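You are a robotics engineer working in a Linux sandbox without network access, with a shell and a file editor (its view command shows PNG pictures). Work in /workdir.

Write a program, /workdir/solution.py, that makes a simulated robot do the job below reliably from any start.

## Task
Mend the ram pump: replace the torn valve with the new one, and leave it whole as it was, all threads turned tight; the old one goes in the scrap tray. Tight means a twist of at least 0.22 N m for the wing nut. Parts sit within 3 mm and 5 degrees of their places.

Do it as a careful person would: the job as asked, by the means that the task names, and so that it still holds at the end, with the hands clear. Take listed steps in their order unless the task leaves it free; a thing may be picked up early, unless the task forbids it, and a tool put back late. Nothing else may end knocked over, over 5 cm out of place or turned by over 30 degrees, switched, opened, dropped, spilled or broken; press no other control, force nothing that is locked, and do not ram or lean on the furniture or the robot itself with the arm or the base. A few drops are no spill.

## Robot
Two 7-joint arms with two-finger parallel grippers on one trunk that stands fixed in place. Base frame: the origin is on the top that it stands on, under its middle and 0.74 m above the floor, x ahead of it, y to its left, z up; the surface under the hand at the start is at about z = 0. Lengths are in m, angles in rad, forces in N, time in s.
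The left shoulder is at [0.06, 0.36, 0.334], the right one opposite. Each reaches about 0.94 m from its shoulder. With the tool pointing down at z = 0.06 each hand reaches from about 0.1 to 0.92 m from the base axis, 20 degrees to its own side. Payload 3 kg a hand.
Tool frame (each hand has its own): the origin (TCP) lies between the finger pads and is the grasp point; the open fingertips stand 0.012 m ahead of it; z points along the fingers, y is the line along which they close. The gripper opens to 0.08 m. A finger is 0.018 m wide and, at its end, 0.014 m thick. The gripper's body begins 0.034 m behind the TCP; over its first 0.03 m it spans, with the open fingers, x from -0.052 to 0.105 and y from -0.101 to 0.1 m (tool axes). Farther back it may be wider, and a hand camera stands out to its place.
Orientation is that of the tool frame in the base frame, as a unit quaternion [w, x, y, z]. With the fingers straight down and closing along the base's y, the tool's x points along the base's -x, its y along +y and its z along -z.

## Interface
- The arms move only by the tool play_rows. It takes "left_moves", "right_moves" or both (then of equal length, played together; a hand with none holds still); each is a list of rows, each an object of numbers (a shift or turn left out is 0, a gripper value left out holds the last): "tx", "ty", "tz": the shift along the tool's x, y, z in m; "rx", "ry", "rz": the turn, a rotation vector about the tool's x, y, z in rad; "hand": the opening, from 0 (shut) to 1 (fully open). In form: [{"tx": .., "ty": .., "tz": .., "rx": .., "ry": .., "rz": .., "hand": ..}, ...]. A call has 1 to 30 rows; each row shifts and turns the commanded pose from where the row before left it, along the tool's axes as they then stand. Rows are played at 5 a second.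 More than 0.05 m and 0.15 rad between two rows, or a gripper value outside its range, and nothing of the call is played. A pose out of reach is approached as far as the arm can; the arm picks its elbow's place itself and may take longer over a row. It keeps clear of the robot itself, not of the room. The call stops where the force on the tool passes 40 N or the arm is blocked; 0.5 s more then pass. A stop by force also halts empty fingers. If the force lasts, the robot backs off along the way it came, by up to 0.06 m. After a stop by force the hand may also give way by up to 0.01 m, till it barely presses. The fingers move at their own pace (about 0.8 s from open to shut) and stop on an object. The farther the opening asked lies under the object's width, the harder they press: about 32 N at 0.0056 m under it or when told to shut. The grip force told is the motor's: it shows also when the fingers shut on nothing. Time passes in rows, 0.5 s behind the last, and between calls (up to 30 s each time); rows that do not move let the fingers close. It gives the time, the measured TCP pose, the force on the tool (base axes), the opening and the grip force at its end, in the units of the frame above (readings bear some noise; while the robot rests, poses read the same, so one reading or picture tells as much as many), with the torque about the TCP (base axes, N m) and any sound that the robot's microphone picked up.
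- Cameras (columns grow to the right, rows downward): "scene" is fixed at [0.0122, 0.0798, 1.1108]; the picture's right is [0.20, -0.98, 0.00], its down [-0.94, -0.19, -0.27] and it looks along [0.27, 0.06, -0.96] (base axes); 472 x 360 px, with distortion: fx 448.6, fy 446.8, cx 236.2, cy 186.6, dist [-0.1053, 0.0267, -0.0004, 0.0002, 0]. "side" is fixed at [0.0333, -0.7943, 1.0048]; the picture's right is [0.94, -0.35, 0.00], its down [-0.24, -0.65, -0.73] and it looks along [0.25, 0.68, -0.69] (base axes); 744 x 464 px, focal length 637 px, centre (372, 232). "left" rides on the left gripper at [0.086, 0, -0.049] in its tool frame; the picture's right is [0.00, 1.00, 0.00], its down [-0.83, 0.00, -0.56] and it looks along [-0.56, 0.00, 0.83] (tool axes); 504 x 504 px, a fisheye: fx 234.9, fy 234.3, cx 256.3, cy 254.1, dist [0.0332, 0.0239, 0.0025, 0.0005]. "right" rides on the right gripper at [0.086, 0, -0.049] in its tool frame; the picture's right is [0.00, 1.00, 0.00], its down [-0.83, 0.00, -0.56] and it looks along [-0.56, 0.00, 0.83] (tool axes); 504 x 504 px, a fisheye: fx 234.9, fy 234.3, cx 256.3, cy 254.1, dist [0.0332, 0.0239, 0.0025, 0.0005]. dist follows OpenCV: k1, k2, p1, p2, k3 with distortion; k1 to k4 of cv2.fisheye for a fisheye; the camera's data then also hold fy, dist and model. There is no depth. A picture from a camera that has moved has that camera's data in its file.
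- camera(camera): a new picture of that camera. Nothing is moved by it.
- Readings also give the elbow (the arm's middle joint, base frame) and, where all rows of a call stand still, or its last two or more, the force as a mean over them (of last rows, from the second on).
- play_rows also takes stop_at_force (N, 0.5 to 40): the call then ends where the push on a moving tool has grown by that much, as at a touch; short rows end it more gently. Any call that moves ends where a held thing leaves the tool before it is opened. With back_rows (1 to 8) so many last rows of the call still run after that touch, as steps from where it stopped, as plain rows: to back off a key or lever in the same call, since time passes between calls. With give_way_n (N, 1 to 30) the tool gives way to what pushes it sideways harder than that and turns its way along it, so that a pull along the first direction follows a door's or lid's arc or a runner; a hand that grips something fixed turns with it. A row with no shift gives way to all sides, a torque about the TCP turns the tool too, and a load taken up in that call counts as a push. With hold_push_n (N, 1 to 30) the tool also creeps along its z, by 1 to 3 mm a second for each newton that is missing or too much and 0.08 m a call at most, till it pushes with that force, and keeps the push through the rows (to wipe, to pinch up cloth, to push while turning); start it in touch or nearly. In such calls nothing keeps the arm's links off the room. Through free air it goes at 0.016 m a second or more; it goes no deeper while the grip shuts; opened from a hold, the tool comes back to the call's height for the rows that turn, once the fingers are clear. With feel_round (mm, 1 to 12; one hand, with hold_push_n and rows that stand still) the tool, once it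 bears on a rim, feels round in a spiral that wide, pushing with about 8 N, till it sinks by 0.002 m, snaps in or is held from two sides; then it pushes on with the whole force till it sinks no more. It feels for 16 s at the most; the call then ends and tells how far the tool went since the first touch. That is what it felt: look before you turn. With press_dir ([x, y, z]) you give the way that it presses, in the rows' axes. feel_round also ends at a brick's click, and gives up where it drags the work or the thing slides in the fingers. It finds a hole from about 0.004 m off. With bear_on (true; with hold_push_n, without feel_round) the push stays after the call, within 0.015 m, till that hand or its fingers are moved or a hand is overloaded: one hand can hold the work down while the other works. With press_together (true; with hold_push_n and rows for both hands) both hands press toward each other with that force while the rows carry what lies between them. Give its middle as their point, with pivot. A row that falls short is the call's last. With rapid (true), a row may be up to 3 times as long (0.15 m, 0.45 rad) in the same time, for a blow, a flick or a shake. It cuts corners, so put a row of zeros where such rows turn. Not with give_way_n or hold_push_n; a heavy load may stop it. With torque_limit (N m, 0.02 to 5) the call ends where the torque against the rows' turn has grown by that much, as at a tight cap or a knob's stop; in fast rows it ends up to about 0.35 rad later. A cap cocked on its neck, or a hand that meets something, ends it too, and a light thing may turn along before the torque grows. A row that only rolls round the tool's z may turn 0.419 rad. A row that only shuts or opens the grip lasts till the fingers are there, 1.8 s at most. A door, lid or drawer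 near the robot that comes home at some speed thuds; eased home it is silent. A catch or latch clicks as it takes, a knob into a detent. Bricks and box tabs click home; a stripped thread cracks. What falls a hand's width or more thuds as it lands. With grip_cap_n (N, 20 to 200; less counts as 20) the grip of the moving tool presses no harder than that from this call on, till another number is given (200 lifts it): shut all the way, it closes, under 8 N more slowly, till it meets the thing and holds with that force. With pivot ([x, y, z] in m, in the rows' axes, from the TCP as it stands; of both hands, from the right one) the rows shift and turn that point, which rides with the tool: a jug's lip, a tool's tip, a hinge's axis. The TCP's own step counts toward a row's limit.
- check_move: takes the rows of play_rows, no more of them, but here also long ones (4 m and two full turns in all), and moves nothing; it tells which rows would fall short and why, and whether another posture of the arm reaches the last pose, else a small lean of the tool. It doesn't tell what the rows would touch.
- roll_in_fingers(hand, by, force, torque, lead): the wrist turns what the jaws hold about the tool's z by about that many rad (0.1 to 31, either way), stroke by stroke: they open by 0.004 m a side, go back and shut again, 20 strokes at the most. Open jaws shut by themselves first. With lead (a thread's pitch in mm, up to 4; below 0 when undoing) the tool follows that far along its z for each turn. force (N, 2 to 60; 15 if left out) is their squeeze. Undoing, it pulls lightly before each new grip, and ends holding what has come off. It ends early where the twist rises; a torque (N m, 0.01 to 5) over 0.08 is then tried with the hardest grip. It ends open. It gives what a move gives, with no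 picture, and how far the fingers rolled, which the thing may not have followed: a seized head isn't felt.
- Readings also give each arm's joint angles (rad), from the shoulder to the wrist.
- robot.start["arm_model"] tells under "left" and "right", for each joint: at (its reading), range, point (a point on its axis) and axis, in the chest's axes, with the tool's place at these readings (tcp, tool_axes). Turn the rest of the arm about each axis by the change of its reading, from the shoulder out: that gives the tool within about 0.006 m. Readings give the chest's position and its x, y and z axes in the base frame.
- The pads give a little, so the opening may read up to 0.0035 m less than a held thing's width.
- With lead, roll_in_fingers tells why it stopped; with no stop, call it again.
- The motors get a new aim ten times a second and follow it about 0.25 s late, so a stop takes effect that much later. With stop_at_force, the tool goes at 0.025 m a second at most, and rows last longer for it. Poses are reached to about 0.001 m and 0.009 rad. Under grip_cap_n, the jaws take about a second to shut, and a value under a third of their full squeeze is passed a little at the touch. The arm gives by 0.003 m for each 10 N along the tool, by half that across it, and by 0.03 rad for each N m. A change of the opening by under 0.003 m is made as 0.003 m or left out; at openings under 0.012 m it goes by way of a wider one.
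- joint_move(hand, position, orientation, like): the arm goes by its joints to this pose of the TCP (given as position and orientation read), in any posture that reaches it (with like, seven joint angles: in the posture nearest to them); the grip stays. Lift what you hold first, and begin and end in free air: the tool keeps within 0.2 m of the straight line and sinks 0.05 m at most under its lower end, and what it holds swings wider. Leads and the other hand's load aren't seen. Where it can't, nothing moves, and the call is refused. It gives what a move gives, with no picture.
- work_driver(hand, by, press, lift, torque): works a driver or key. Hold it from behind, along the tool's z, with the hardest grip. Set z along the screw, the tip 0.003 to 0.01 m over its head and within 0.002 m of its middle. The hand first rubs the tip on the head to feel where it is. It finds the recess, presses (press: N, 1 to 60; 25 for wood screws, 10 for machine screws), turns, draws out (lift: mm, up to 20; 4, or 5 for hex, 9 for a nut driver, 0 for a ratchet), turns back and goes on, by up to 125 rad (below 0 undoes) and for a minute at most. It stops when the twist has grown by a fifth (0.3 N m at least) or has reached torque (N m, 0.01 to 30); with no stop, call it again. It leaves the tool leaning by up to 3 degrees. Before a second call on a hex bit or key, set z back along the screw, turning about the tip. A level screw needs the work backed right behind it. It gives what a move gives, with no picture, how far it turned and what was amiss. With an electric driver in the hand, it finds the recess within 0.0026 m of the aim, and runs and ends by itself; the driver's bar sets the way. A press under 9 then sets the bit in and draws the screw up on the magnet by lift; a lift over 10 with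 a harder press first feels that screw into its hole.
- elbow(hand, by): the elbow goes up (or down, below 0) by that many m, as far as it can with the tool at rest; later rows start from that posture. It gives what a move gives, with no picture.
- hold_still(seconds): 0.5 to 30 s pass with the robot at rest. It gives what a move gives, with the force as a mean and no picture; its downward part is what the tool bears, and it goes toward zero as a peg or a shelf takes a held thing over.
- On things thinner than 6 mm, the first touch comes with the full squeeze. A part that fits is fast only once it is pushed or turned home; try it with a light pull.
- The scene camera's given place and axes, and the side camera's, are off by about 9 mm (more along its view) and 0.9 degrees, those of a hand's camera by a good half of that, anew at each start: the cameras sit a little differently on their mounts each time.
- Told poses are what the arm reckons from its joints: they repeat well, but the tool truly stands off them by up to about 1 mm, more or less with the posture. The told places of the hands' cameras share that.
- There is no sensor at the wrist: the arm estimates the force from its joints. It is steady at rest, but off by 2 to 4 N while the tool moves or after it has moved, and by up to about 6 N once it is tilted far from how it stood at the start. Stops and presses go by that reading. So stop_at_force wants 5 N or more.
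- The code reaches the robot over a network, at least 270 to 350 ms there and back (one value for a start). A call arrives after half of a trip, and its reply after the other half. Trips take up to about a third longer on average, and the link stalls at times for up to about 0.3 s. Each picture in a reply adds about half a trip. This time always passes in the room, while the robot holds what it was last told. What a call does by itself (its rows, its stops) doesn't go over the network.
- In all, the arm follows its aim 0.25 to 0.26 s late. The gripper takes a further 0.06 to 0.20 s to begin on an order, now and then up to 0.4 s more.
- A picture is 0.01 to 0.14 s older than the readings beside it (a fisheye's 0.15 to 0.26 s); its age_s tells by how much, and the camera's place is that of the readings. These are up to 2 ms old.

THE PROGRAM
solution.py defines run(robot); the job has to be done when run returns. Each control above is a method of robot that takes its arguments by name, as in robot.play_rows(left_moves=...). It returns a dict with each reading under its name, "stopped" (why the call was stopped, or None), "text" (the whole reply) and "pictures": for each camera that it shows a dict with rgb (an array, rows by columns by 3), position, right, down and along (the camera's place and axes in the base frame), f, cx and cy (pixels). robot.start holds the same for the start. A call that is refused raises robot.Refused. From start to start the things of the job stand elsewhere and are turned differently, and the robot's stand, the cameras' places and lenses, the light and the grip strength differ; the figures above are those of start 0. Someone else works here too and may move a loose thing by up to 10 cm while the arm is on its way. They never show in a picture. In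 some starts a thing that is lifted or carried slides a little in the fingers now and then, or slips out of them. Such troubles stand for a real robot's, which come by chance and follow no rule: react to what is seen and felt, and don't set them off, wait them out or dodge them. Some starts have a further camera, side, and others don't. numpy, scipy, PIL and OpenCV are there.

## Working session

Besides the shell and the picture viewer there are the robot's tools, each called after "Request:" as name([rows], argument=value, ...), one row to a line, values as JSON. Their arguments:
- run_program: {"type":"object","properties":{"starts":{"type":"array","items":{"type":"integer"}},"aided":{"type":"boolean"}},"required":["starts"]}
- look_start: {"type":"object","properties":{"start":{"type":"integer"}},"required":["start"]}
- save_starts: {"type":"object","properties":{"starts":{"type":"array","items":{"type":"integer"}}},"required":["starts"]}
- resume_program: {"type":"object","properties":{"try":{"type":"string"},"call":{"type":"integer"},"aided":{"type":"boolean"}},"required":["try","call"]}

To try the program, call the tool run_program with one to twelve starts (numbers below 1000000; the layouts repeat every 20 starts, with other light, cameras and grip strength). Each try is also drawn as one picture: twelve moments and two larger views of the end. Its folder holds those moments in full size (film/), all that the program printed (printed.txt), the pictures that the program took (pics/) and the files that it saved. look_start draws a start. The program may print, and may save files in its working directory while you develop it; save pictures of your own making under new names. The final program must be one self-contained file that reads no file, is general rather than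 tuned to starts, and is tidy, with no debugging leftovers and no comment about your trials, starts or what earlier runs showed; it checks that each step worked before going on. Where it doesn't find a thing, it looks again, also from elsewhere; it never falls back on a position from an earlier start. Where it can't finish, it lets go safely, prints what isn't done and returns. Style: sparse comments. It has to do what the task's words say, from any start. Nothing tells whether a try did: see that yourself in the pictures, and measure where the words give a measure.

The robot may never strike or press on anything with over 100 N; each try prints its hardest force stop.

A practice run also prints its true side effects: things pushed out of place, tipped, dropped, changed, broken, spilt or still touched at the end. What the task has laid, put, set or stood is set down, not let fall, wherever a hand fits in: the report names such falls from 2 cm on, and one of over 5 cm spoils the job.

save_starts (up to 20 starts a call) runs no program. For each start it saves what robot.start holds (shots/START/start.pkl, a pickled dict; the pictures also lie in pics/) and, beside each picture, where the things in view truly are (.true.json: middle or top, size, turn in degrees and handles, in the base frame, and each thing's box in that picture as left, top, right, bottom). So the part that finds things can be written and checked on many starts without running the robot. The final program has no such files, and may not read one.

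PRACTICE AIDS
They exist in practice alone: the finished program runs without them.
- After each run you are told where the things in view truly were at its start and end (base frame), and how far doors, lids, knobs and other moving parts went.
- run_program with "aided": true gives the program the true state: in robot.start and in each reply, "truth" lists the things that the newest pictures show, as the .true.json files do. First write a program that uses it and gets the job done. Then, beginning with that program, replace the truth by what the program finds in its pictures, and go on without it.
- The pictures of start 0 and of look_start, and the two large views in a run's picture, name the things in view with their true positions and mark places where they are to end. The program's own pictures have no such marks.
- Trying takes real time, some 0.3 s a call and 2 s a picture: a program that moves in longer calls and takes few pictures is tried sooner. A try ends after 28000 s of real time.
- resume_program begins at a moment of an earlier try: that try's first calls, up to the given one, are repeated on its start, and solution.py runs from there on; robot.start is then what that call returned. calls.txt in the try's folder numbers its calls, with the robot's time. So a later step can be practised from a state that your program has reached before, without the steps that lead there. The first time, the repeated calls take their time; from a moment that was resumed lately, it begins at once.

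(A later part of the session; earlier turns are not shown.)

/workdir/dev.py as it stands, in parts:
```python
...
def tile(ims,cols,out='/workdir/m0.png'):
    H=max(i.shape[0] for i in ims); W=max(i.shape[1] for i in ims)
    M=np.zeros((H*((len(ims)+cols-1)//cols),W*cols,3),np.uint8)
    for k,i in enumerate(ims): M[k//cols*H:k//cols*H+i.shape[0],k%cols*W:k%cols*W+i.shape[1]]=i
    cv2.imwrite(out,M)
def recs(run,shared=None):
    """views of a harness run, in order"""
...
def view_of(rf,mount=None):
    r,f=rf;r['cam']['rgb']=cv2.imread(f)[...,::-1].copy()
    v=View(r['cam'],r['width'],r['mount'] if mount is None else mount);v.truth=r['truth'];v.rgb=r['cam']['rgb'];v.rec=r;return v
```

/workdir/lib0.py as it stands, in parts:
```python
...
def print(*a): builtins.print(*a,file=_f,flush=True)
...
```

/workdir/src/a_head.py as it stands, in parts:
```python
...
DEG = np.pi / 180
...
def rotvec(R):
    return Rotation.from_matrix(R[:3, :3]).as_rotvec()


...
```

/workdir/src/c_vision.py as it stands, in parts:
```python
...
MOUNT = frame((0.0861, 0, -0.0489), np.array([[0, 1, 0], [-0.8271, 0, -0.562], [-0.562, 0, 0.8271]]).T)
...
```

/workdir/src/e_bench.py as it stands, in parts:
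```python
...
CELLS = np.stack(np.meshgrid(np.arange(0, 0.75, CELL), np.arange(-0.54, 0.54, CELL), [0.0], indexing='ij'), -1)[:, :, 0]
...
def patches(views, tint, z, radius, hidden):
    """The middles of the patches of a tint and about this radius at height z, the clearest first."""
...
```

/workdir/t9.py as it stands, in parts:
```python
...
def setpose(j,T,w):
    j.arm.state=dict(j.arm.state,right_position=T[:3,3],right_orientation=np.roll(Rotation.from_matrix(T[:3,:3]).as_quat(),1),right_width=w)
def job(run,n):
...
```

View /workdir/m0.png

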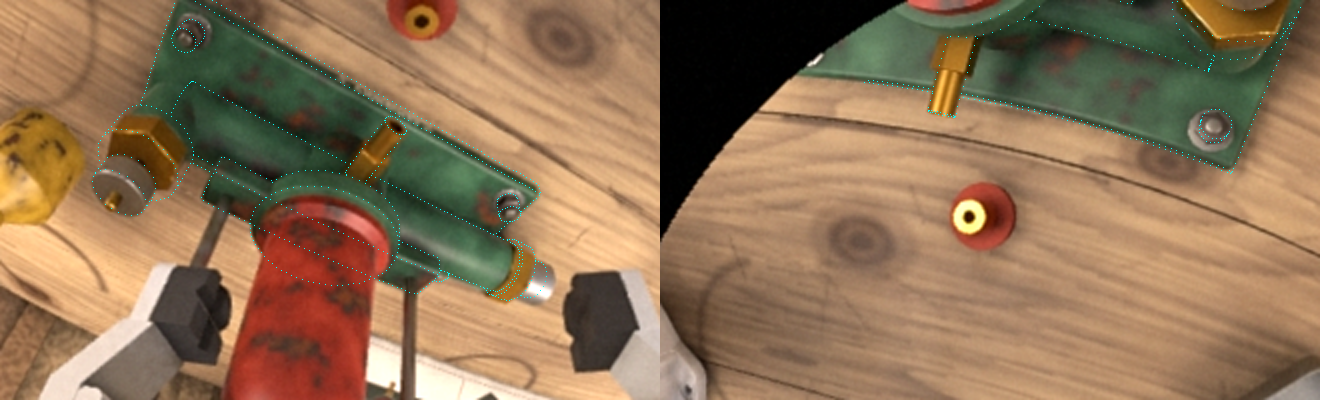

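```bash
cd /workdir && cat > t8.py <<'EOF'
from dev import *
R=recs('019_start6'); ref=[view_of(r,R[20][0]['mount']) for r in R[:4]]
new=[]
for v in ref:
    c=[r for r in R[30:] if norm(np.array(r[0]['cam']['position'])-v.tool[:3,3]-v.tool[:3,:3]@MOUNT[:3,3])<0.005]
    new.append(view_of(c[0])); print(len(c),(new[-1].tool[:3,3]-v.tool[:3,3])*1e3,rotvec(inv(v.tool)@new[-1].tool)/DEG)
ims=[]
for a,b in zip(ref,new):
    k=np.ones((3,3)); f=b.features*np.median(a.features[...,0][a.open]/b.features[...,0][a.open])
    d=norm(np.maximum(0,np.maximum(f-cv2.dilate(a.features,k),cv2.erode(a.features,k)-f)),axis=2)
    print(np.percentile(d[a.open],[50,90,99]))
    b.tints['new']=np.clip(d/0.06,0,1)*b.inside
    ims.append(np.dstack([b.tints['new']*255]*3).astype(np.uint8)[:400])
print(patches(new,'new',0.008,0.018,np.zeros(CELLS.shape[:2],bool))[:8])
tile([cv2.resize(i,None,fx=.66,fy=.66,interpolation=cv2.INTER_AREA) for i in ims],4)
EOF
python3 t8.py
```

```text
4 [ 0.06  0.83 -1.66] [-0.    0.04 -0.08]
4 [ 1.91 -0.49  1.69] [-0.18 -0.12  0.03]
4 [ 0.02  0.19 -1.15] [ 0.23 -0.43  0.16]
4 [ 0.58 -0.07  0.82] [-0.21  0.12  0.02]
[0.   0.01 0.02]
[0.   0.01 0.08]
[0.   0.02 0.06]
[0.   0.01 0.03]
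[[0.29 0.1  0.01]
 [0.46 0.25 0.01]
 [0.28 0.25 0.01]
 [0.   0.01 0.01]
 [0.38 0.01 0.01]
 [0.31 0.03 0.01]]
```

View /workdir/m0.png

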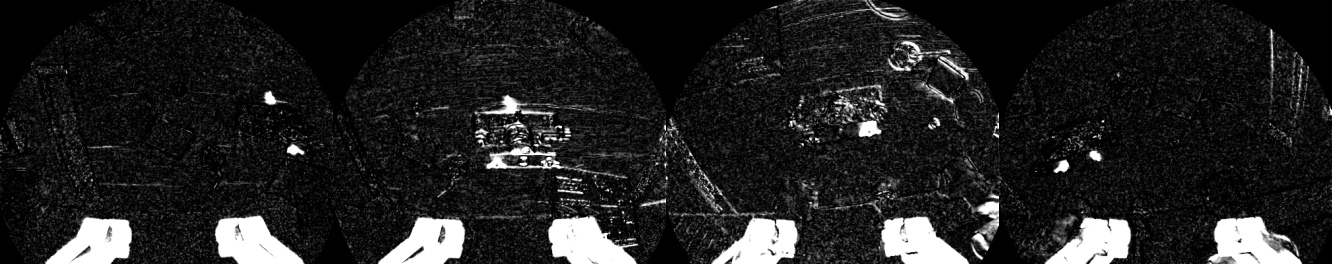

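```bash
cd /workdir && ls -la . src && cat build.sh cfg.json && wc -l src/* && cat src/a_head.py src/b_shapes.py
```

```text
.:
total 1328
drwxr-xr-x  8 agent agent   4096 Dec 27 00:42 .
drwxr-xr-x 22 root  root    4096 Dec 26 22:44 ..
-rw-r--r--  1 agent agent   3151 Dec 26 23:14 ba.py
-rwxr-xr-x  1 agent agent    180 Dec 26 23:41 build.sh
-rw-r--r--  1 agent agent   4166 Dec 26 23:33 cal15.pkl
-rw-r--r--  1 agent agent    746 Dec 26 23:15 calib.pkl
-rw-r--r--  1 agent agent    746 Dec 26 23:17 calib2.pkl
-rw-r--r--  1 agent agent     15 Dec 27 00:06 cfg.json
-rw-r--r--  1 agent agent    676 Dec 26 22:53 crop.py
-rw-r--r--  1 agent agent   2154 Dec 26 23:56 dev.py
-rw-r--r--  1 agent agent   3421 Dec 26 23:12 lib0.py
-rw-r--r--  1 agent agent 649580 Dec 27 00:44 m0.png
-rw-r--r--  1 agent agent 507142 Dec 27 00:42 m1.png
-rw-r--r--  1 agent agent    555 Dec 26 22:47 mont.py
drwxr-xr-x  3 agent agent   4096 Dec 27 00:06 old
drwxr-xr-x  2 agent agent   4096 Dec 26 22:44 pics
drwxr-xr-x 46 agent agent   4096 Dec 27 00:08 runs
drwxr-xr-x 22 agent agent   4096 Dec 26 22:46 shots
-rw-r--r--  1 agent agent   5913 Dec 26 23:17 shp.py
-rw-r--r--  1 agent agent  60228 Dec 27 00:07 solution.py
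drwxr-xr-x  2 agent agent   4096 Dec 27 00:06 src
drwxr-xr-x  3 agent agent   4096 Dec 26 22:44 start0
-rw-r--r--  1 agent agent    510 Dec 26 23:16 t1.py
-rw-r--r--  1 agent agent   1170 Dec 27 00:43 t10.py
-rw-r--r--  1 agent agent    981 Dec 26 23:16 t2.py
-rw-r--r--  1 agent agent   1014 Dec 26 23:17 t3.py
-rw-r--r--  1 agent agent   4048 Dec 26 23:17 t4.py
-rw-r--r--  1 agent agent   1189 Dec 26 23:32 t5.py
-rw-r--r--  1 agent agent   1062 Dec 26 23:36 t6.py
-rw-r--r--  1 agent agent   1008 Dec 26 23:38 t7.py
-rw-r--r--  1 agent agent    899 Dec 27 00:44 t8.py
-rw-r--r--  1 agent agent   2116 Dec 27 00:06 t9.py
-rw-r--r--  1 agent agent    540 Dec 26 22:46 tab.py
-rw-r--r--  1 agent agent    289 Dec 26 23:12 v0.py
-rw-r--r--  1 agent agent   2161 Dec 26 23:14 vis.py

src:
total 84
drwxr-xr-x 2 agent agent  4096 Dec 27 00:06 .
drwxr-xr-x 8 agent agent  4096 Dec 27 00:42 ..
-rw-r--r-- 1 agent agent  1756 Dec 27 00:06 a_head.py
-rw-r--r-- 1 agent agent  4848 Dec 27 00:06 b_shapes.py
-rw-r--r-- 1 agent agent  9260 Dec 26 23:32 c_vision.py
-rw-r--r-- 1 agent agent  5340 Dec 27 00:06 d_arm.py
-rw-r--r-- 1 agent agent  2066 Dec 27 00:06 e_bench.py
-rw-r--r-- 1 agent agent  1831 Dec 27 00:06 f_parts.py
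-rw-r--r-- 1 agent agent 28083 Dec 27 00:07 g_job.py
-rw-r--r-- 1 agent agent  7044 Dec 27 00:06 z_dev.py
#!/bin/sh
cd /workdir
cat src/[a-y]_*.py > solution.py
[ "$1" = final ] || cat src/z_dev.py >> solution.py
python3 -c "import solution" && rm -f log.txt rec.bin; wc -l solution.py
{"troubles":4}
   79 src/a_head.py
  109 src/b_shapes.py
  184 src/c_vision.py
  118 src/d_arm.py
   43 src/e_bench.py
   39 src/f_parts.py
  588 src/g_job.py
   95 src/z_dev.py
 1255 total
"""Mends the ram pump: nuts, yoke and dome off, valve changed, everything back on and tight."""
import itertools
from collections import namedtuple

import cv2
import numpy as np
from numpy.linalg import inv, norm
from scipy import ndimage
from scipy.spatial import ConvexHull
from scipy.spatial.transform import Rotation

MM = 0.001
DEG = np.pi / 180
UP = np.array([0.0, 0.0, 1.0])


class Trouble(Exception):
    """A step did not work out."""


# ---------------------------------------------------------------- geometry

def frame(p=(0, 0, 0), turn=(0, 0, 0)):
    T = np.eye(4)
    turn = np.array(turn, float)
    T[:3, :3] = cv2.Rodrigues(turn)[0] if turn.ndim == 1 else turn
    T[:3, 3] = p
    return T


def spin(angle):
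    return frame(turn=(0, 0, angle))


def shifted(T, by):
    return frame(by) @ T


def apply(T, P):
    return np.asarray(P, float) @ T[:3, :3].T + T[:3, 3]


def rotvec(R):
    return Rotation.from_matrix(R[:3, :3]).as_rotvec()


def wrap(angle, period=2 * np.pi):
    return (angle + period / 2) % period - period / 2


def swing(a, b):
    """The least turn from direction a to direction b."""
    axis = np.cross(a, b)
    return axis / max(norm(axis), 1e-9) * np.arctan2(norm(axis), a @ b)


def heading(T):
    return np.arctan2(T[1, 0], T[0, 0])


def tilt(T):
    return np.arccos(np.clip(T[2, 2], -1, 1))


def apart(a, b):
    return norm((np.asarray(a) - b)[..., :2], axis=-1)


def foot(points):
    return np.r_[(points[:, :2].min(0) + points[:, :2].max(0)) / 2, points[:, 2].min()]


DOWN = frame(turn=(0, np.pi, 0))


def tool_at(p, yaw, lean=0.0):
    """Fingers down; a positive lean about the closing line raises the camera's side."""
    return frame(p, (0, 0, yaw)) @ DOWN @ frame(turn=(0, lean, 0))


# ---------------------------------------------------------------- shapes (in mm, origin under the middle)

def ring(r, z, x=0.0, n=24):
    a = np.arange(n) * 2 * np.pi / n
    return np.c_[x + r * np.cos(a), r * np.sin(a), np.full(n, z)]


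def lathe(*profile, x=0.0):
    return np.vstack([ring(r * 1.005, z, x) for r, z in profile])


def box(xs, ys, zs):
    return np.array(list(itertools.product(xs, ys, zs)), float)


class Shape:
    """Convex solids, and further lines given as (points, outward normal)."""

    def __init__(self, solids, lines=(), step=1.0):
        self.solids, self.lines = solids, list(lines)
        self.planes, edges = [], []
        for corners in solids:
            hull = ConvexHull(corners)
            self.planes.append(np.unique(hull.equations.round(6), axis=0) * [1, 1, 1, MM])
            normals = hull.equations[:, :3]
            for i, face in enumerate(hull.simplices):
                for k, j in enumerate(hull.neighbors[i]):
                    if j > i and normals[i] @ normals[j] < 0.99999:
                        edges.append((*corners[np.delete(face, k)], normals[i], normals[j], normals[i] @ normals[j] < 0.8))
        for points, normal in lines:
            points = np.array(points, float)
            edges += [(a, b, normal, normal, True) for a, b in zip(points, points[1:])]
        rows = []
        for a, b, left, right, sharp in edges:
            length = norm(b - a)
            n = max(1, round(length / step))
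            rows += [np.r_[(a + t * (b - a)) * MM, (b - a) / length, left, right, sharp, length * MM / n]
                     for t in (np.arange(n) + 0.5) / n]
        self.rows = np.array(rows)
        self.points = self.rows[:, :3]

    def hides(self, P, eye):
        hidden = np.zeros(len(P), bool)
        for planes in self.planes:
            a = P @ planes[:, :3].T + planes[:, 3] + 0.2 * MM
            b = planes[:, :3] @ eye + planes[:, 3] + 0.2 * MM
            t = a / (a - b + 1e-12)
            enter = np.where((a > 0) & (b <= 0), t, 0).max(1)
            leave = np.where((a <= 0) & (b > 0), t, 1).min(1)
            hidden |= (enter < leave) & ~((a > 0) & (b > 0)).any(1)
        return hidden

    def edges(self, eye):
        """Points, directions and lengths of the edges that show from the eye."""
        rows = self.rows
        left, right = (((eye - self.points) * rows[:, k:k + 3]).sum(1) > 0 for k in (6, 9))
        rows = rows[(left != right) | (left & (rows[:, 12] > 0))]
        rows = rows[~self.hides(rows[:, :3], eye)]
        return rows[:, :3], rows[:, 3:6], rows[:, 13]


def hole(r, z, x=0.0, side=1):
    points = ring(r, z, x)
    return np.vstack([points, points[:1]]), side * UP


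def raised(shape, z):
    return ([corners + z * UP for corners in shape.solids],
            [(points + z * UP, normal) for points, normal in shape.lines])


STUD_X, SEAT_Z, YOKE_Z, NUT_Z, STUD_TOP = 55, 70, 182, 192, 202.5
WING = ((6, 1), (19.7, 10.5), (19.7, 21), (12.3, 21), (6, 8.7))
NUT = Shape([lathe((8.3, 0), (8.2, 11))]
            + [np.array([(s * r, y, z) for r, z in WING for y in (-1.5, 1.5)]) for s in (1, -1)],
            [hole(3.8, 11), hole(3.8, 0, side=-1)], 0.7)
VALVE = Shape([lathe((18, 0), (18, 3.9)), lathe((7.6, 3.9), (7.6, 21.8))],
              [hole(3.2, 21.8), hole(3.2, 0, side=-1)], 0.8)
YOKE = Shape([box((-70, 70), (-15, 15), (0, 10))],
             [hole(r, z, x, side) for r, x in ((4.75, -STUD_X), (9.6, 0), (4.75, STUD_X))
              for z, side in ((10, 1), (0, -1))], 1.2)
DOME = Shape([lathe((35.3, 0), (35.3, 5.3)),
              lathe((28.8, 5.3), (28.8, 92.6), (26.2, 102), (19.5, 108), (12.7, 112)),
              lathe((8.8, 112), (8.8, 122), (7, 124))], step=1.5)
PUMP = Shape(raised(YOKE, YOKE_Z)[0] + raised(DOME, SEAT_Z)[0]
             + [lathe((8.3, NUT_Z), (8.2, NUT_Z + 11), x=x) for x in (-STUD_X, STUD_X)],
             raised(YOKE, YOKE_Z)[1], 1.5)
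RIM = [(x + 8 * np.cos(a), y + 8 * np.sin(a)) for k, (x, y) in enumerate(((56, 41), (-56, 41), (-56, -41), (56, -41)))
       for a in (k + np.linspace(0, 1, 4)) * np.pi / 2]
TRAY = Shape([], [([(x, y, 28) for x, y in RIM + RIM[:1]], UP)], 3)


def finger_solids(width):
    a = width / MM / 2 - 0.3
    solids = []
    for s in (1, -1):
        solids += [box((-9.5, 9.5), (s * a, s * (a + 14.5)), (-6.5, 11.5)),
                   np.vstack([box((-9.5, 9.5), (s * (a + 8), s * (a + 14.5)), [-6]),
                              box((-11, 11), (s * (a + 16), s * (a + 27)), [-30])])]
    return Shape(solids, step=6)


def finger_lines(width):
    a = width / MM / 2
    lines = (((9, 3, 9.3), (9, 11, 9.3)), ((9, 9.5, 8), (9, 9.6, -4)),
             ((7, 8.5, -6), (-7, 8.5, -6)), ((-8.2, 2, -6), (-8.2, 7, -6)))
    return Shape([], [([(x, s * (a + y), z) for x, y, z in line], -UP) for line in lines for s in (1, -1)], 0.8)
```

```bash
cd /workdir && cat src/c_vision.py src/d_arm.py
```

```text
# ---------------------------------------------------------------- vision

MOUNT = frame((0.0861, 0, -0.0489), np.array([[0, 1, 0], [-0.8271, 0, -0.562], [-0.562, 0, 0.8271]]).T)


def sample(image, uv, how=cv2.INTER_LINEAR):
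    flat = uv.reshape(-1, 2).astype(np.float32)
    rows = -(-len(flat) // 1024)
    out = cv2.remap(image, np.resize(flat, (max(rows, 1), 1024, 2)), None, how)
    return out.reshape(-1, *image.shape[2:])[:len(flat)].reshape(*uv.shape[:-1], *image.shape[2:])


class View:
    """One picture of the hand's fisheye camera."""

    def __init__(self, picture, width, mount):
        self.focal = np.array([picture['f'], picture.get('fy', picture['f'])])
        self.centre = np.array([picture['cx'], picture['cy']])
        self.dist = list(picture['dist'][:4])
        axes = Rotation.from_matrix(np.array([picture[k] for k in ('right', 'down', 'along')]).T).as_matrix()
        self.tool = frame(picture['position'], axes) @ inv(MOUNT)
        self.mount, self.width, self.fingers = mount, width, finger_solids(width)
        rgb = cv2.GaussianBlur(picture['rgb'].astype(np.float32), (0, 0), 0.7)
        r, g, b = np.moveaxis(np.sqrt(rgb / 255 + 0.01), 2, 0)
        self.features = np.dstack([(r + g + b) / 3, 2.5 * (r - g), 2.5 * (b - (r + g) / 2)])
        v, u = np.indices(r.shape)
        self.inside = (np.hypot(u - self.centre[0], v - self.centre[1]) < 262) & (v < 400)
        self.open = self.inside & (v < 305)
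        self.tints = self.classify(rgb + 4)
        self.grain = {}

    def classify(self, rgb):
        """Colour masks, judged against the colour of the table's wood."""
        a, b = np.log(rgb[..., 0] / rgb[..., 1]), np.log(rgb[..., 2] / rgb[..., 1])
        brown = self.open & (a > 0.08) & (a < 0.5) & (b < -0.1) & (b > -0.6)
        a0, b0 = (np.median(a[brown]), np.median(b[brown])) if brown.sum() > 500 else (0.23, -0.29)
        a, b = a - a0, b - b0
        pale = (b - a) / (a0 - b0)
        masks = dict(wood=(abs(a) < 0.14) & (pale < 0.22) & (b > -0.22),
                     red=(a > 0.3) & (a + b > 0.15),
                     brass=(b < -0.3) & (a + b < -0.2) & (a > -0.2),
                     grey=(pale > 0.22) & (a > -0.38))
        return {name: (mask & self.inside).astype(np.float32) for name, mask in masks.items()}

    @property
    def camera(self):
        return self.tool @ self.mount

    def pixels(self, Q):
        r = np.maximum(np.hypot(Q[..., 0], Q[..., 1]), 1e-9)
        angle = np.minimum(np.arctan2(r, Q[..., 2]), 1.5)
        radius = angle * np.polyval(self.dist[::-1] + [1], angle * angle)
        return Q[..., :2] * (radius / r)[..., None] * self.focal + self.centre

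    def project(self, P):
        return self.pixels(apply(inv(self.camera), P))

    def contour(self, shape, T, screens=None):
        """The shape's visible edges at pose T: points, pixels, normals and weights."""
        eye = self.camera[:3, 3]
        P, along, length = shape.edges(apply(inv(T), eye))
        placed = apply(T, P)
        uv = self.project(placed)
        keep = sample(self.inside.astype(np.float32), uv) > 0.99
        for screen, pose in [] if screens is None else [(self.fingers, self.tool), *screens]:
            keep &= ~screen.hides(apply(inv(pose), placed), apply(inv(pose), eye))
        tangent = (self.project(apply(T, P + 1e-4 * along)) - uv) * 1e4
        scale = norm(tangent, axis=1) + 1e-9
        normal = tangent[:, ::-1] * [-1, 1] / scale[:, None]
        return P[keep], uv[keep], normal[keep], np.minimum(scale * length, 3)[keep]

    def support(self, uv, normal, blur):
        """How clearly an edge with this normal runs through each pixel, from -1 to 1."""
        if blur not in self.grain:
            gx, gy = (cv2.Sobel(self.features, cv2.CV_32F, *order, scale=0.25) for order in ((1, 0), (0, 1)))
            grain = np.dstack([(gx * gx - gy * gy).sum(2), (2 * gx * gy).sum(2)])
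            grain /= (gx * gx + gy * gy).sum(2)[..., None] + 0.06 ** 2
            self.grain[blur] = cv2.GaussianBlur(grain, (0, 0), blur)
        nx, ny = normal.T
        return (sample(self.grain[blur], uv) * np.c_[nx * nx - ny * ny, 2 * nx * ny]).sum(-1)

    def snap(self, uv, normal, radius):
        """The nearest clear edge along each normal, and its weight."""
        s = np.arange(-2 * radius - 3, 2 * radius + 4) / 2
        profile = sample(self.features, uv[:, None] + normal[:, None] * s[:, None], cv2.INTER_CUBIC)
        slope, s = norm(profile[:, 4:] - profile[:, :-4], axis=2), s[3:-3]
        before, peak, after = slope[:, :-2], slope[:, 1:-1], slope[:, 2:]
        score = ((peak >= before) & (peak > after)) * np.minimum(peak, 0.12) * np.exp(-(s / radius) ** 2)
        best = np.arange(len(uv)), score.argmax(1)
        before, peak, after, found = before[best], peak[best], after[best], score[best] > 0
        offset = s[best[1]] + found * 0.25 * (after - before) / np.maximum(2 * peak - before - after, 1e-6)
        return uv + normal * offset[:, None], found * np.clip((peak - 0.02) / 0.05, 0, 1)


def adjust(sights, spread, radii=(3, 2, 2, 1.5, 1.5)):
    """Least squares on edges. A sight is (view, shape, pose as a function of x, screens); x has this prior spread."""
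    x = np.zeros(len(spread))
    for radius in radii:
        slopes, misses, weights = [], [], []
        for view, shape, pose, screens in sights:
            P, uv, normal, length = view.contour(shape, pose(x * spread), screens)
            edge, clear = view.snap(uv, normal, radius)
            moved = [view.project(apply(pose((x + 0.01 * e) * spread), P)) for e in np.eye(len(x))]
            slopes.append(np.array([((m - uv) * normal).sum(1) / 0.01 for m in moved]).T)
            misses.append(((uv - edge) * normal).sum(1))
            weights.append(clear * length)
        J, miss, weight = (np.concatenate(k) for k in (slopes, misses, weights))
        step = np.zeros(len(x))
        for _ in range(6):
            Jw = J.T * 0.2 * weight / (1 + ((miss + J @ step) / (0.35 * radius)) ** 2)
            step = -np.linalg.solve(Jw @ J + np.eye(len(x)), Jw @ miss + x)
        x += step
    return x * spread


def refine(views, shape, T, spread, screens=(), about=None):
    """Fits a pose. The spread (mm along and degrees round the axes of the frame `about`) says how free it is."""
    about = frame(T[:3, 3]) if about is None else about
    rest = inv(about) @ T

    def pose(x):
        return about @ frame(x[:3], x[3:]) @ rest
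    return pose(adjust([(view, shape, pose, screens) for view in views], np.array(spread) * np.repeat([MM, DEG], 3)))


def match(views, shape, T, screens=(), shifts=np.zeros((1, 3)), blur=0.5):
    """The mean edge support of the shape at pose T, for each shift of it."""
    total, count = np.zeros(len(shifts)), 10.0
    for view in views:
        P, _, normal, weight = view.contour(shape, T, screens)
        some = slice(None, None, 1 + len(P) * len(shifts) // 60000)
        total += view.support(view.project(apply(T, P[some]) + shifts[:, None]), normal[some], blur) @ weight[some]
        count += weight[some].sum()
    return total / count


def grid(step, *reach):
    return box(*(np.arange(-(r // step), r // step + 1) * step for r in reach)) * MM


def search(views, shape, poses, shifts, refit, screens=(), blur=1.5, tries=4):
    """Tries each pose at each shift and refits the likeliest. Returns the best pose and its support."""
    scores = np.array([match(views, shape, T, screens, shifts, blur) for T in poses])
    found = []
    for _ in range(tries):
        i, k = np.unravel_index(scores.argmax(), scores.shape)
        T = refit(shifted(poses[i], shifts[k]))
        found.append((T, match(views, shape, T, screens)[0]))
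        scores[i, norm(shifts - shifts[k], axis=1) < 3.1 * MM] = -1
    return max(found, key=lambda pair: pair[1])


def share(views, tint, P):
    """The share of the views that have P in their open part and see this tint there."""
    seen = count = 0.0
    for view in views:
        uv = view.project(P)
        inside = sample(view.open.astype(np.float32), uv)
        seen, count = seen + inside * sample(view.tints[tint], uv), count + inside
    return seen / np.maximum(count, 1)


def calibrate(views, pump=None):
    """Corrects the camera's mount, which all views share, by the fingers and, if given, the pump."""
    mount = views[0].mount
    fingers = [finger_lines(view.width) for view in views]
    if pump is None:
        shifts = grid(1, 12, 12, 12)
        score = sum(match([v], lines, v.tool, None, shifts @ v.tool[:3, :3].T, 1.0) for v, lines in zip(views, fingers))
        mount[:3, 3] -= shifts[score.argmax()]

    def seen(view, T):
        return lambda x: view.tool @ inv(frame(x[:3], x[3:6])) @ inv(view.tool) @ T(x)

    def body(x):
        return pump @ frame(x[6:9], x[9] * UP)
    sights = [(v, lines, seen(v, lambda x, v=v: v.tool), None) for v, lines in zip(views, fingers)]
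    sights += [] if pump is None else [(v, PUMP, seen(v, body), ()) for v in views]
    turn = 0.01 * DEG if pump is None else DEG
    x = adjust(sights, np.array([3 * MM] * 3 + [turn] * 3 + [4 * MM] * 3 + [3 * DEG]), (5, 4, 3, 3, 2, 2, 1.5, 1.5))
    mount[:] = frame(x[:3], x[3:6]) @ mount
    return None if pump is None else body(x)


# ---------------------------------------------------------------- the arm

FULL_OPENING = 0.08


class Arm:
    def __init__(self, robot, side):
        self.robot, self.side, self.state = robot, side, robot.start
        chest = frame(self.state['chest position'], np.array(self.state['chest axes']).T)
        self.shoulder = apply(chest, self.state['arm_model'][side]['point'][1])
        self.mount = MOUNT.copy()
        self.offsets = []

    def read(self, name):
        return np.array(self.state[f'{self.side}_{name}'])

    @property
    def pose(self):
        offset = np.median(self.offsets[-9:], axis=0) if self.offsets else 0
        return frame(self.read('position') + offset, Rotation.from_quat(np.roll(self.read('orientation'), -1)).as_matrix())

    @property
    def width(self):
        return float(self.read('width'))

    def easy_yaw(self, p):
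        """The yaw at which the last joint is in the middle of its range."""
        return np.arctan2(p[1] - self.shoulder[1], p[0] - self.shoulder[0]) + 45 * DEG

    def split(self, T):
        """A pose as position, lean and unwrapped yaw."""
        lean, middle = swing(-UP, T[:3, 2]), self.easy_yaw(T[:3, 3])
        return np.r_[T[:3, 3], lean, middle + wrap(heading(frame(turn=-lean) @ T @ DOWN) - middle)]

    def path(self, start, goals, step=0.04, turn=0.14):
        poses = [start]
        for goal in goals:
            a, b = self.split(poses[-1]), self.split(goal)
            n = int(max(norm((b - a)[:3]) / step, (norm((b - a)[3:6]) + abs(b[6] - a[6])) / turn)) + 1
            poses += [frame(x[:3], x[3:6]) @ spin(x[6]) @ DOWN for x in np.linspace(a, b, n + 1)[1:]]
        return poses

    @staticmethod
    def rows(poses):
        steps = [inv(a) @ b for a, b in zip(poses, poses[1:])]
        return [dict(zip(('tx', 'ty', 'tz', 'rx', 'ry', 'rz'), map(float, np.r_[d[:3, 3], rotvec(d)]))) for d in steps]

    def play(self, rows, **options):
        """Returns why the rows were stopped, or None."""
        for k in range(0, len(rows), 30):
            self.state = self.robot.play_rows(**{f'{self.side}_moves': rows[k:k + 30]}, **options)
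            if self.state['stopped']:
                return self.state['stopped']
        return None

    def must(self, rows, **options):
        stopped = self.play(rows, **options)
        if stopped:
            raise Trouble(f'a move was stopped: {stopped}')

    def reaches(self, *goals):
        rows = self.rows(self.path(self.pose, goals[:-2:1 + len(goals) // 14] + goals[-2:], 0.2, 0.8))
        return f'{self.side} hand would fall short' not in self.robot.check_move(**{f'{self.side}_moves': rows[:30]})

    def miss(self, goal):
        error = inv(self.pose) @ goal
        return max(norm(error[:3, 3]), 0.05 * norm(rotvec(error)))

    def move(self, *goals, step=0.04, within=None):
        self.must(self.rows(self.path(self.pose, goals, step)))
        for _ in range(3):
            if self.miss(goals[-1]) < (within or 3 * MM):
                break
            self.must(self.rows(self.path(self.pose, goals[-1:], step)))
        if self.miss(goals[-1]) > 5 * MM:
            raise Trouble('a pose was not reached')

    def touch(self, goal, force=6, step=4 * MM):
        """Goes toward the goal until it meets something; tells whether it did."""
        return bool(self.play(self.rows(self.path(self.pose, [goal], step)), stop_at_force=force))

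    def rise(self, height, step=0.01):
        self.move(shifted(self.pose, height * UP), step=step)

    def grip(self, opening, **options):
        self.play([dict(hand=float(opening / FULL_OPENING))], **options)

    def look(self):
        self.must([{}])
        view = View(self.robot.camera(camera=self.side)['pictures'][self.side], self.width, self.mount)
        self.offsets.append(view.tool[:3, 3] - self.read('position'))
        return view


def hand_points(opening):
    """Points on the hand in its frame, and the room (m) that each can do without."""
    half = opening / MM / 2
    fingers = np.vstack([box((-9, 9), (-half - 14, -half, half, half + 14), (12, 0)),
                         box((-11, 11), (-half - 27, half + 27), (-20,))])
    body = np.vstack([box((-22, 0, 22), np.linspace(-101, 101, 15), (-34,)),
                      box((-32, 32), np.linspace(-101, 101, 15), (-65, -100)),
                      box(np.linspace(30, 106, 7), (-18, 0, 18), (-34, -75)),
                      box((-52,), (-18, 18), (-50, -90))] + [ring(48, z, n=12) for z in (-110, -150, -190)])
    return np.vstack([fingers, body]) * MM, np.r_[np.full(len(fingers), 0.012), np.zeros(len(body))]


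def wrist_points(T, shoulder):
    """Points on the wrist and the near forearm, for elbows that lie roughly over the line to the shoulder."""
    along = T[:3, 2]
    top = T[:3, 3] - 0.207 * along
    angles = np.arctan2(*(shoulder - top)[1::-1]) + np.array([-25, 0, 25]) * DEG
    forearm = np.c_[np.cos(angles), np.sin(angles), np.zeros(3)]
    out = forearm - np.outer(forearm @ along, along)
    out /= norm(out, axis=1, keepdims=True)
    across = np.cross(along, out)
    centres = [0.088 * out + s * across for s in np.linspace(-0.07, 0.07, 7)] + [0.044 * out, 0.088 * out + 0.07 * (forearm + UP)]
    return top + np.vstack([centre + 0.052 * d for centre in centres for d in (-UP, out, -out, across, -across)])
```

```bash
cd /workdir && cat src/e_bench.py src/f_parts.py src/z_dev.py dev.py
```

```text
# ---------------------------------------------------------------- the bench

CELL = 0.006
CELLS = np.stack(np.meshgrid(np.arange(0, 0.75, CELL), np.arange(-0.54, 0.54, CELL), [0.0], indexing='ij'), -1)[:, :, 0]


def carve(views):
    """How high each cell may be filled: up to the first place through which some view shows bare wood."""
    P = CELLS[:, :, None] + np.arange(0.006, 0.28, 0.012)[:, None] * UP
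    solid = np.ones(P.shape[:3], bool)
    for view in views:
        wood = cv2.dilate(cv2.erode(view.tints['wood'], np.ones((7, 7))), np.ones((5, 5)))
        solid[solid] = sample(wood * view.open, view.project(P[solid])) < 0.5
    return ndimage.grey_closing(ndimage.grey_opening(np.cumprod(solid, 2).sum(2) * 0.012, 2), 4)


def footprint(shape, T, margin):
    outline = (apply(T, shape.points)[:, 1::-1] - CELLS[0, 0, 1::-1]) / CELL
    mask = np.zeros(CELLS.shape[:2], np.uint8)
    cv2.fillConvexPoly(mask, cv2.convexHull(outline.round().astype(np.int32)), 1)
    return ndimage.distance_transform_edt(1 - mask) * CELL <= margin


def patches(views, tint, z, radius, hidden):
    """The middles of the patches of a tint and about this radius at height z, the clearest first."""
    fine = CELL / 3
    P = box(np.arange(0, 0.75, fine), np.arange(-0.54, 0.54, fine), [z]).reshape(-1, 3 * CELLS.shape[1], 3)
    seen = share(views, tint, P) ** 2 * ~np.kron(hidden, np.ones((3, 3), bool))
    score = ndimage.gaussian_filter(seen, 0.55 * radius / fine) - ndimage.gaussian_filter(seen, 1.3 * radius / fine)
    peaks = (score == ndimage.maximum_filter(score, int(2 * radius / fine))) & (score > 0.04)
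    return P[peaks][np.argsort(-score[peaks])]


class Room:
    """The free space over a map of heights."""

    def __init__(self, heights):
        self.distance = (ndimage.distance_transform_edt(np.arange(0.003, 0.36, CELL) > heights[..., None]) - 0.5) * CELL

    def gap(self, P):
        index = np.moveaxis((P - CELLS[0, 0]) / CELL - [0, 0, 0.5], -1, 0)
        return ndimage.map_coordinates(self.distance, index, order=1, mode='nearest')


# ---------------------------------------------------------------- the loose things

Grip = namedtuple('Grip', 'height span opening')


class Part:
    """patch: height and radius of its tint; grips: standing and lying; lead: how far it slides onto its place (all mm).
    rests: pitch and roll at which it may lie; across: the hand's yaw to it, None if it is round (degrees)."""

    def __init__(self, name, shape, tint, patch, grips=(), lead=0, rests=(), across=None, soft=False):
        self.name, self.shape, self.tint, self.rests, self.across, self.soft = name, shape, tint, rests, across, soft
        self.patch, self.lead = np.array(patch) * MM, lead * MM
        self.grips = [Grip(*np.array(grip) * MM) for grip in grips]
        self.radius = norm(shape.points[:, :2], axis=1).max()
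        self.pose = self.home = self.grip = self.held = self.last_hold = None
        self.on_pump = self.straight = False

    def points(self, T=None):
        return apply(self.pose if T is None else T, self.shape.points)

    def resting(self, p):
        """Every way in which it may stand or lie on the place p."""
        step = 6 if self.radius > 0.03 else 12
        poses = [frame(p, yaw * DEG * UP) for yaw in ([0] if self.across is None else range(0, 180, step))]
        for pitch, roll in self.rests:
            T = frame(turn=(0, pitch * DEG, 0)) @ spin(roll * DEG)
            T = shifted(T, -foot(self.points(T)))
            poses += [frame(p, yaw * DEG * UP) @ T for yaw in range(0, 360, step if pitch < 180 else 360)]
        return poses


def wing_nut():
    return Part('wing nut', NUT, 'brass', (10, 18), [(15, 39.4, 56)], 3, [(90, 72), (90, 90), (90, 108)], 90)


def valve(name, tint, soft):
    return Part(name, VALVE, tint, (4, 26), [(19.5, 15.2, 36), (2, 36, 54)], 25, [(120, 0), (180, 0)], soft=soft)


# ======================= development harness (never shipped) =======================
import pickle as _pk, time as _tm, traceback as _tb, builtins as _bi, os as _os, json as _js
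_f = open('log.txt', 'w'); _rec = open('rec.bin', 'wb'); _S = dict(n=0, depth=0, truth={}, clock=0, job=None, pics=0, step=0, q=0, trouble=0)
_CFG = _js.load(open('/workdir/cfg.json')) if _os.path.exists('/workdir/cfg.json') else {}
np.set_printoptions(precision=1, suppress=True, linewidth=250)
def _log(*a): _bi.print('%4d %4.0f' % (_S['n'], _S['clock']), ' ' * _S['depth'], *a, file=_f, flush=True)
def _p(T): return 'None' if T is None else '(%.1f %.1f %.1f y%.0f t%.1f)' % (*(T[:3, 3] * 1e3), heading(T) / DEG, tilt(T) / DEG)
def _h(T): return 'held(%.1f %.1f %.1f lean %.1f %.1f)' % (*(T[:3, 3] * 1e3), np.arctan2(T[0, 2], -T[2, 2]) / DEG, np.arcsin(T[1, 2]) / DEG)
_NAMES = {'wing nut': 'wing nut', 'yoke': 'yoke bar', 'air dome': 'air dome', 'torn valve': 'torn', 'new valve': 'new valve', 'scrap tray': 'scrap tray'}
def _true(part, T):
    c = [t for t in _S.get('now') or [] if _NAMES[part.name] in t['name'] and 'centre' in t]
    if not c or T is None: return ''
    mid = apply(T, (0, 0, part.shape.points[:, 2].max() / 2)); t = min(c, key=lambda t: norm(mid - t['centre']))
    return 'TRUE-est %s tilt %s/%.0f' % ((np.array(t['centre']) - mid) * 1e3, t.get('tilt'), tilt(T) / DEG)
class _Stop(Exception): pass
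class _Proxy:
    def __init__(s, r): s.r = r; s.start = r.start; s.Refused = r.Refused
    def __getattr__(s, name):
        def call(**k):
            _S['n'] += 1; r = getattr(s.r, name)(**k); _S['clock'] = r.get('clock', _S['clock'])
            if name == 'camera':
                _S['now'] = r.get('truth'); p = dict(r['pictures'][k['camera']]); p.pop('rgb'); j = _S['job']
                _pk.dump(dict(n=_S['n'], cam=p, truth=r.get('truth'), width=j.arm.width, mount=j.arm.mount.copy(), pump=j.pump, tray=j.tray.pose,
                              parts=[(q.name, q.pose, q.held, q.on_pump) for q in j.parts], stack=[f.name for f in _tb.extract_stack()][-9:]), _rec); _rec.flush()
                for t in r.get('truth') or []:
                    if t['name'] in ('tin oiler', 'leaflet', 'scrap tray', 'new valve'):
                        c = np.array(t.get('centre', t.get('top'))); o = _S['truth'].get(t['name']); _S['truth'][t['name']] = c
                        if o is not None and norm(o - c) > 0.004 and (t['name'] != 'new valve' or j.fresh.held is None and j.fresh.last_hold is None): _log('!! MOVED', t['name'], o * 1e3, c * 1e3)
            elif name == 'play_rows':
                extra = [l for l in r['text'].split('\n') if l and not l.startswith(('left', 'right', 'chest', 'clock', 'truth'))]
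                o = {a: b for a, b in k.items() if 'moves' not in a}
                if r['stopped'] or o or any('sound' in e or 'hear' in e for e in extra):
                    _log('.', o, 'z%.1f' % (r['right_position'][2] * 1e3), 'F', r['right_force'], 'Mz', r['right_moment'][2], 'w', r['right_width'], ' | '.join(extra).replace('(right hand): the force on the tool changed by as much as was asked', 'TOUCH').split('; the commanded')[0][:200])
            return r
        return call
def _wrap(name, show=None, enter=False):
    f = getattr(Job, name, None)
    if f is None: return
    def g(self, *a, **k):
        part = a[0] if a and isinstance(a[0], Part) else None
        if enter and _S['depth'] == 0:
            _pk.dump(dict(step=_S['step'], pump=self.pump, fixed=self.fixed, table=self.table, mount=self.arm.mount, offsets=self.arm.offsets,
                          parts=[{k: v for k, v in q.__dict__.items() if k not in ('shape', 'grips', 'grip')} | {'gi': None if q.grip is None else q.grips.index(q.grip)} for q in self.parts + [self.tray]]), open('state_%d.pkl' % _S['n'], 'wb'))
        if enter: _log('>', name, part.name if part else ''); _S['depth'] += 1
        try: r = f(self, *a, **k)
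        except Trouble as e:
            if not getattr(e, 'seen', 0):
                _log('!! TROUBLE in', name, ':', str(e)[:130], '| q%.2f tool' % _S['q'], _p(self.arm.pose), 'w', self.arm.width); e.seen = 1; _S['trouble'] += 1
                if _S['trouble'] > _CFG.get('troubles', 6): raise _Stop()
            raise
        finally: _S['depth'] -= enter
        if show: _log(name, show(self, part, r))
        return r
    setattr(Job, name, g)
for _n in ('take_off', 'pick_up', 'fit', 'discard', 'recover', 'screw', 'tighten'): _wrap(_n, None, True)
_wrap('park', lambda j, p, r: _p(p.pose), True)
_wrap('hunt', lambda j, p, r: '%s pump=%s %s' % (_p(p.pose), p.on_pump, _true(p, p.pose)), True)
_wrap('locate', lambda j, p, r: '%s q%.2f' % (_p(r), _S['q']))
_wrap('seen_on_pump', lambda j, p, r: '%s q%.2f' % (r, _S['q']))
_wrap('confirm', lambda j, p, r: '%s q%.2f %s' % (p.name, _S['q'], _true(p, p.pose)))
_wrap('find_pump', lambda j, p, r: _p(j.pump))
_wrap('choose', lambda j, p, r: '%s' % (j.arm.split(r) * np.r_[1e3, 1e3, 1e3, [1 / DEG] * 4]))
_wrap('check_hold', lambda j, p, r: '%s q%.2f alt %.2f %s %s w%.1f %s' % (_h(p.held), r[0], r[1], _h(r[2]), 'ok' if p.straight else 'CROOKED', j.arm.width * 1e3, _true(p, j.arm.pose @ p.held)))
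_wrap('close_on', lambda j, p, r: '%s w%.1f g%.0f F%s' % (_h(p.held), j.arm.width * 1e3, j.arm.read('grip_force'), j.arm.read('force')))
_wrap('see_nut', lambda j, p, r: 'h%.2f y%.1f q%.2f %s' % (r * 1e3, heading(p.pose) / DEG, _S['q'], _true(p, p.pose)))
_wrap('is_free', lambda j, p, r: '%s F%s' % (r, j.arm.read('force')))
_wrap('wrench', lambda j, p, r: '%s y%.1f Mz %s' % (r, heading(p.pose) / DEG, j.arm.read('moment')[2]))
_wrap('lower_home', lambda j, p, r: 'off home %s F%s' % (((j.arm.pose @ p.held)[:3, 3] - p.home[:3, 3]) * 1e3, j.arm.read('force')))
_search = search
def search(*a, **k):
    r = _search(*a, **k); _S['q'] = r[1]; return r
_init, _handle, _stock = Job.__init__, Job.handle, Job.take_stock
def _new(self, robot): _init(self, robot); _S['job'] = self
def _hd(self, *a):
    _S['step'] += 1
    if _S['step'] > _CFG.get('last', 99): raise _Stop()
    if _S['step'] >= _S.get('skip', 0): _handle(self, *a)
def _st(self):
    if 'state' not in _CFG: return _stock(self)
    d = _pk.load(open(_CFG['state'], 'rb')); _S['skip'] = d['step']; _S['n'] = int(_CFG['state'].split('_')[-1][:-4])
    self.pump, self.fixed, self.table, self.arm.offsets = d['pump'], d['fixed'], d['table'], d['offsets']; self.arm.mount[:] = d['mount']
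    for q, s in zip(self.parts + [self.tray], d['parts']):
        for k in ('pose', 'home', 'held', 'last_hold', 'on_pump', 'straight'): setattr(q, k, s[k])
        q.grip = None if s['gi'] is None else q.grips[s['gi']]
    if 'then' in _CFG: exec(open(_CFG['then']).read(), globals(), dict(self=self))
Job.__init__, Job.handle, Job.take_stock = _new, _hd, _st
_run = run
def run(robot):
    t0 = _tm.process_time()
    try: _run(_Proxy(robot))
    except _Stop: _log('STOPPED by harness')
    except Exception: _log(_tb.format_exc()); raise
    _log('END cpu %.0f' % (_tm.process_time() - t0))
import glob,pickle,sys,time
src=''.join(open(f).read() for f in sorted(glob.glob('/workdir/src/[a-y]_*.py')))
exec(compile(src,'main','exec'))
np.set_printoptions(precision=2,suppress=True,linewidth=200)
def load(run,mount=None):
    mount=MOUNT.copy() if mount is None else mount;out={}
    for r in pickle.load(open(f'/workdir/runs/{run}/rec.pkl','rb')):
        r['cam']['rgb']=cv2.imdecode(r['png'],1); v=View(r['cam'],r['read']['right_width'],mount); v.truth=r['truth'];v.read=r['read'];v.rgb=r['cam']['rgb'];out[r['tag']]=v
    return out
def truths(V): return {t['name']:t for v in V.values() for t in v.truth}
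def pos(t): return np.array(t.get('centre',t.get('top')))
def draw(v,items,c,hw=(60,45),sc=3,gain=1.3):
    u=v.project(np.array(c,float)).astype(int);x,y=np.clip(u-hw,0,504-2*np.array(hw));w,h=2*hw[0],2*hw[1]
    im=cv2.resize(np.clip(v.rgb[y:y+h,x:x+w,::-1]*gain,0,255).astype(np.uint8),None,fx=sc,fy=sc,interpolation=cv2.INTER_CUBIC)
    for sh,T,bl in items:
        for p in (v.contour(sh,T,bl)[1]-[x,y]+0.5)*sc-0.5:
            if 0<=p[0]<im.shape[1]-1 and 0<=p[1]<im.shape[0]-1: im[int(p[1]):int(p[1])+1+(sc>2),int(p[0]):int(p[0])+1+(sc>2)]=(255,255,0)
    return im
def tile(ims,cols,out='/workdir/m0.png'):
    H=max(i.shape[0] for i in ims); W=max(i.shape[1] for i in ims)
    M=np.zeros((H*((len(ims)+cols-1)//cols),W*cols,3),np.uint8)
    for k,i in enumerate(ims): M[k//cols*H:k//cols*H+i.shape[0],k%cols*W:k%cols*W+i.shape[1]]=i
    cv2.imwrite(out,M)
def recs(run,shared=None):
    """views of a harness run, in order"""
    import os
    f=open(f'/workdir/runs/{run}/rec.bin','rb');R=[]
    while True:
        try:R.append(pickle.load(f))
        except EOFError:break
    files=[p for p in sorted(glob.glob(f'/workdir/runs/{run}/pics/*_right.png'),key=lambda p:int(os.path.basename(p).split('_')[0])) if not os.path.basename(p).startswith('000')]
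    files=files[-len(R):]
    return list(zip(R,files))
def view_of(rf,mount=None):
    r,f=rf;r['cam']['rgb']=cv2.imread(f)[...,::-1].copy()
    v=View(r['cam'],r['width'],r['mount'] if mount is None else mount);v.truth=r['truth'];v.rgb=r['cam']['rgb'];v.rec=r;return v
```

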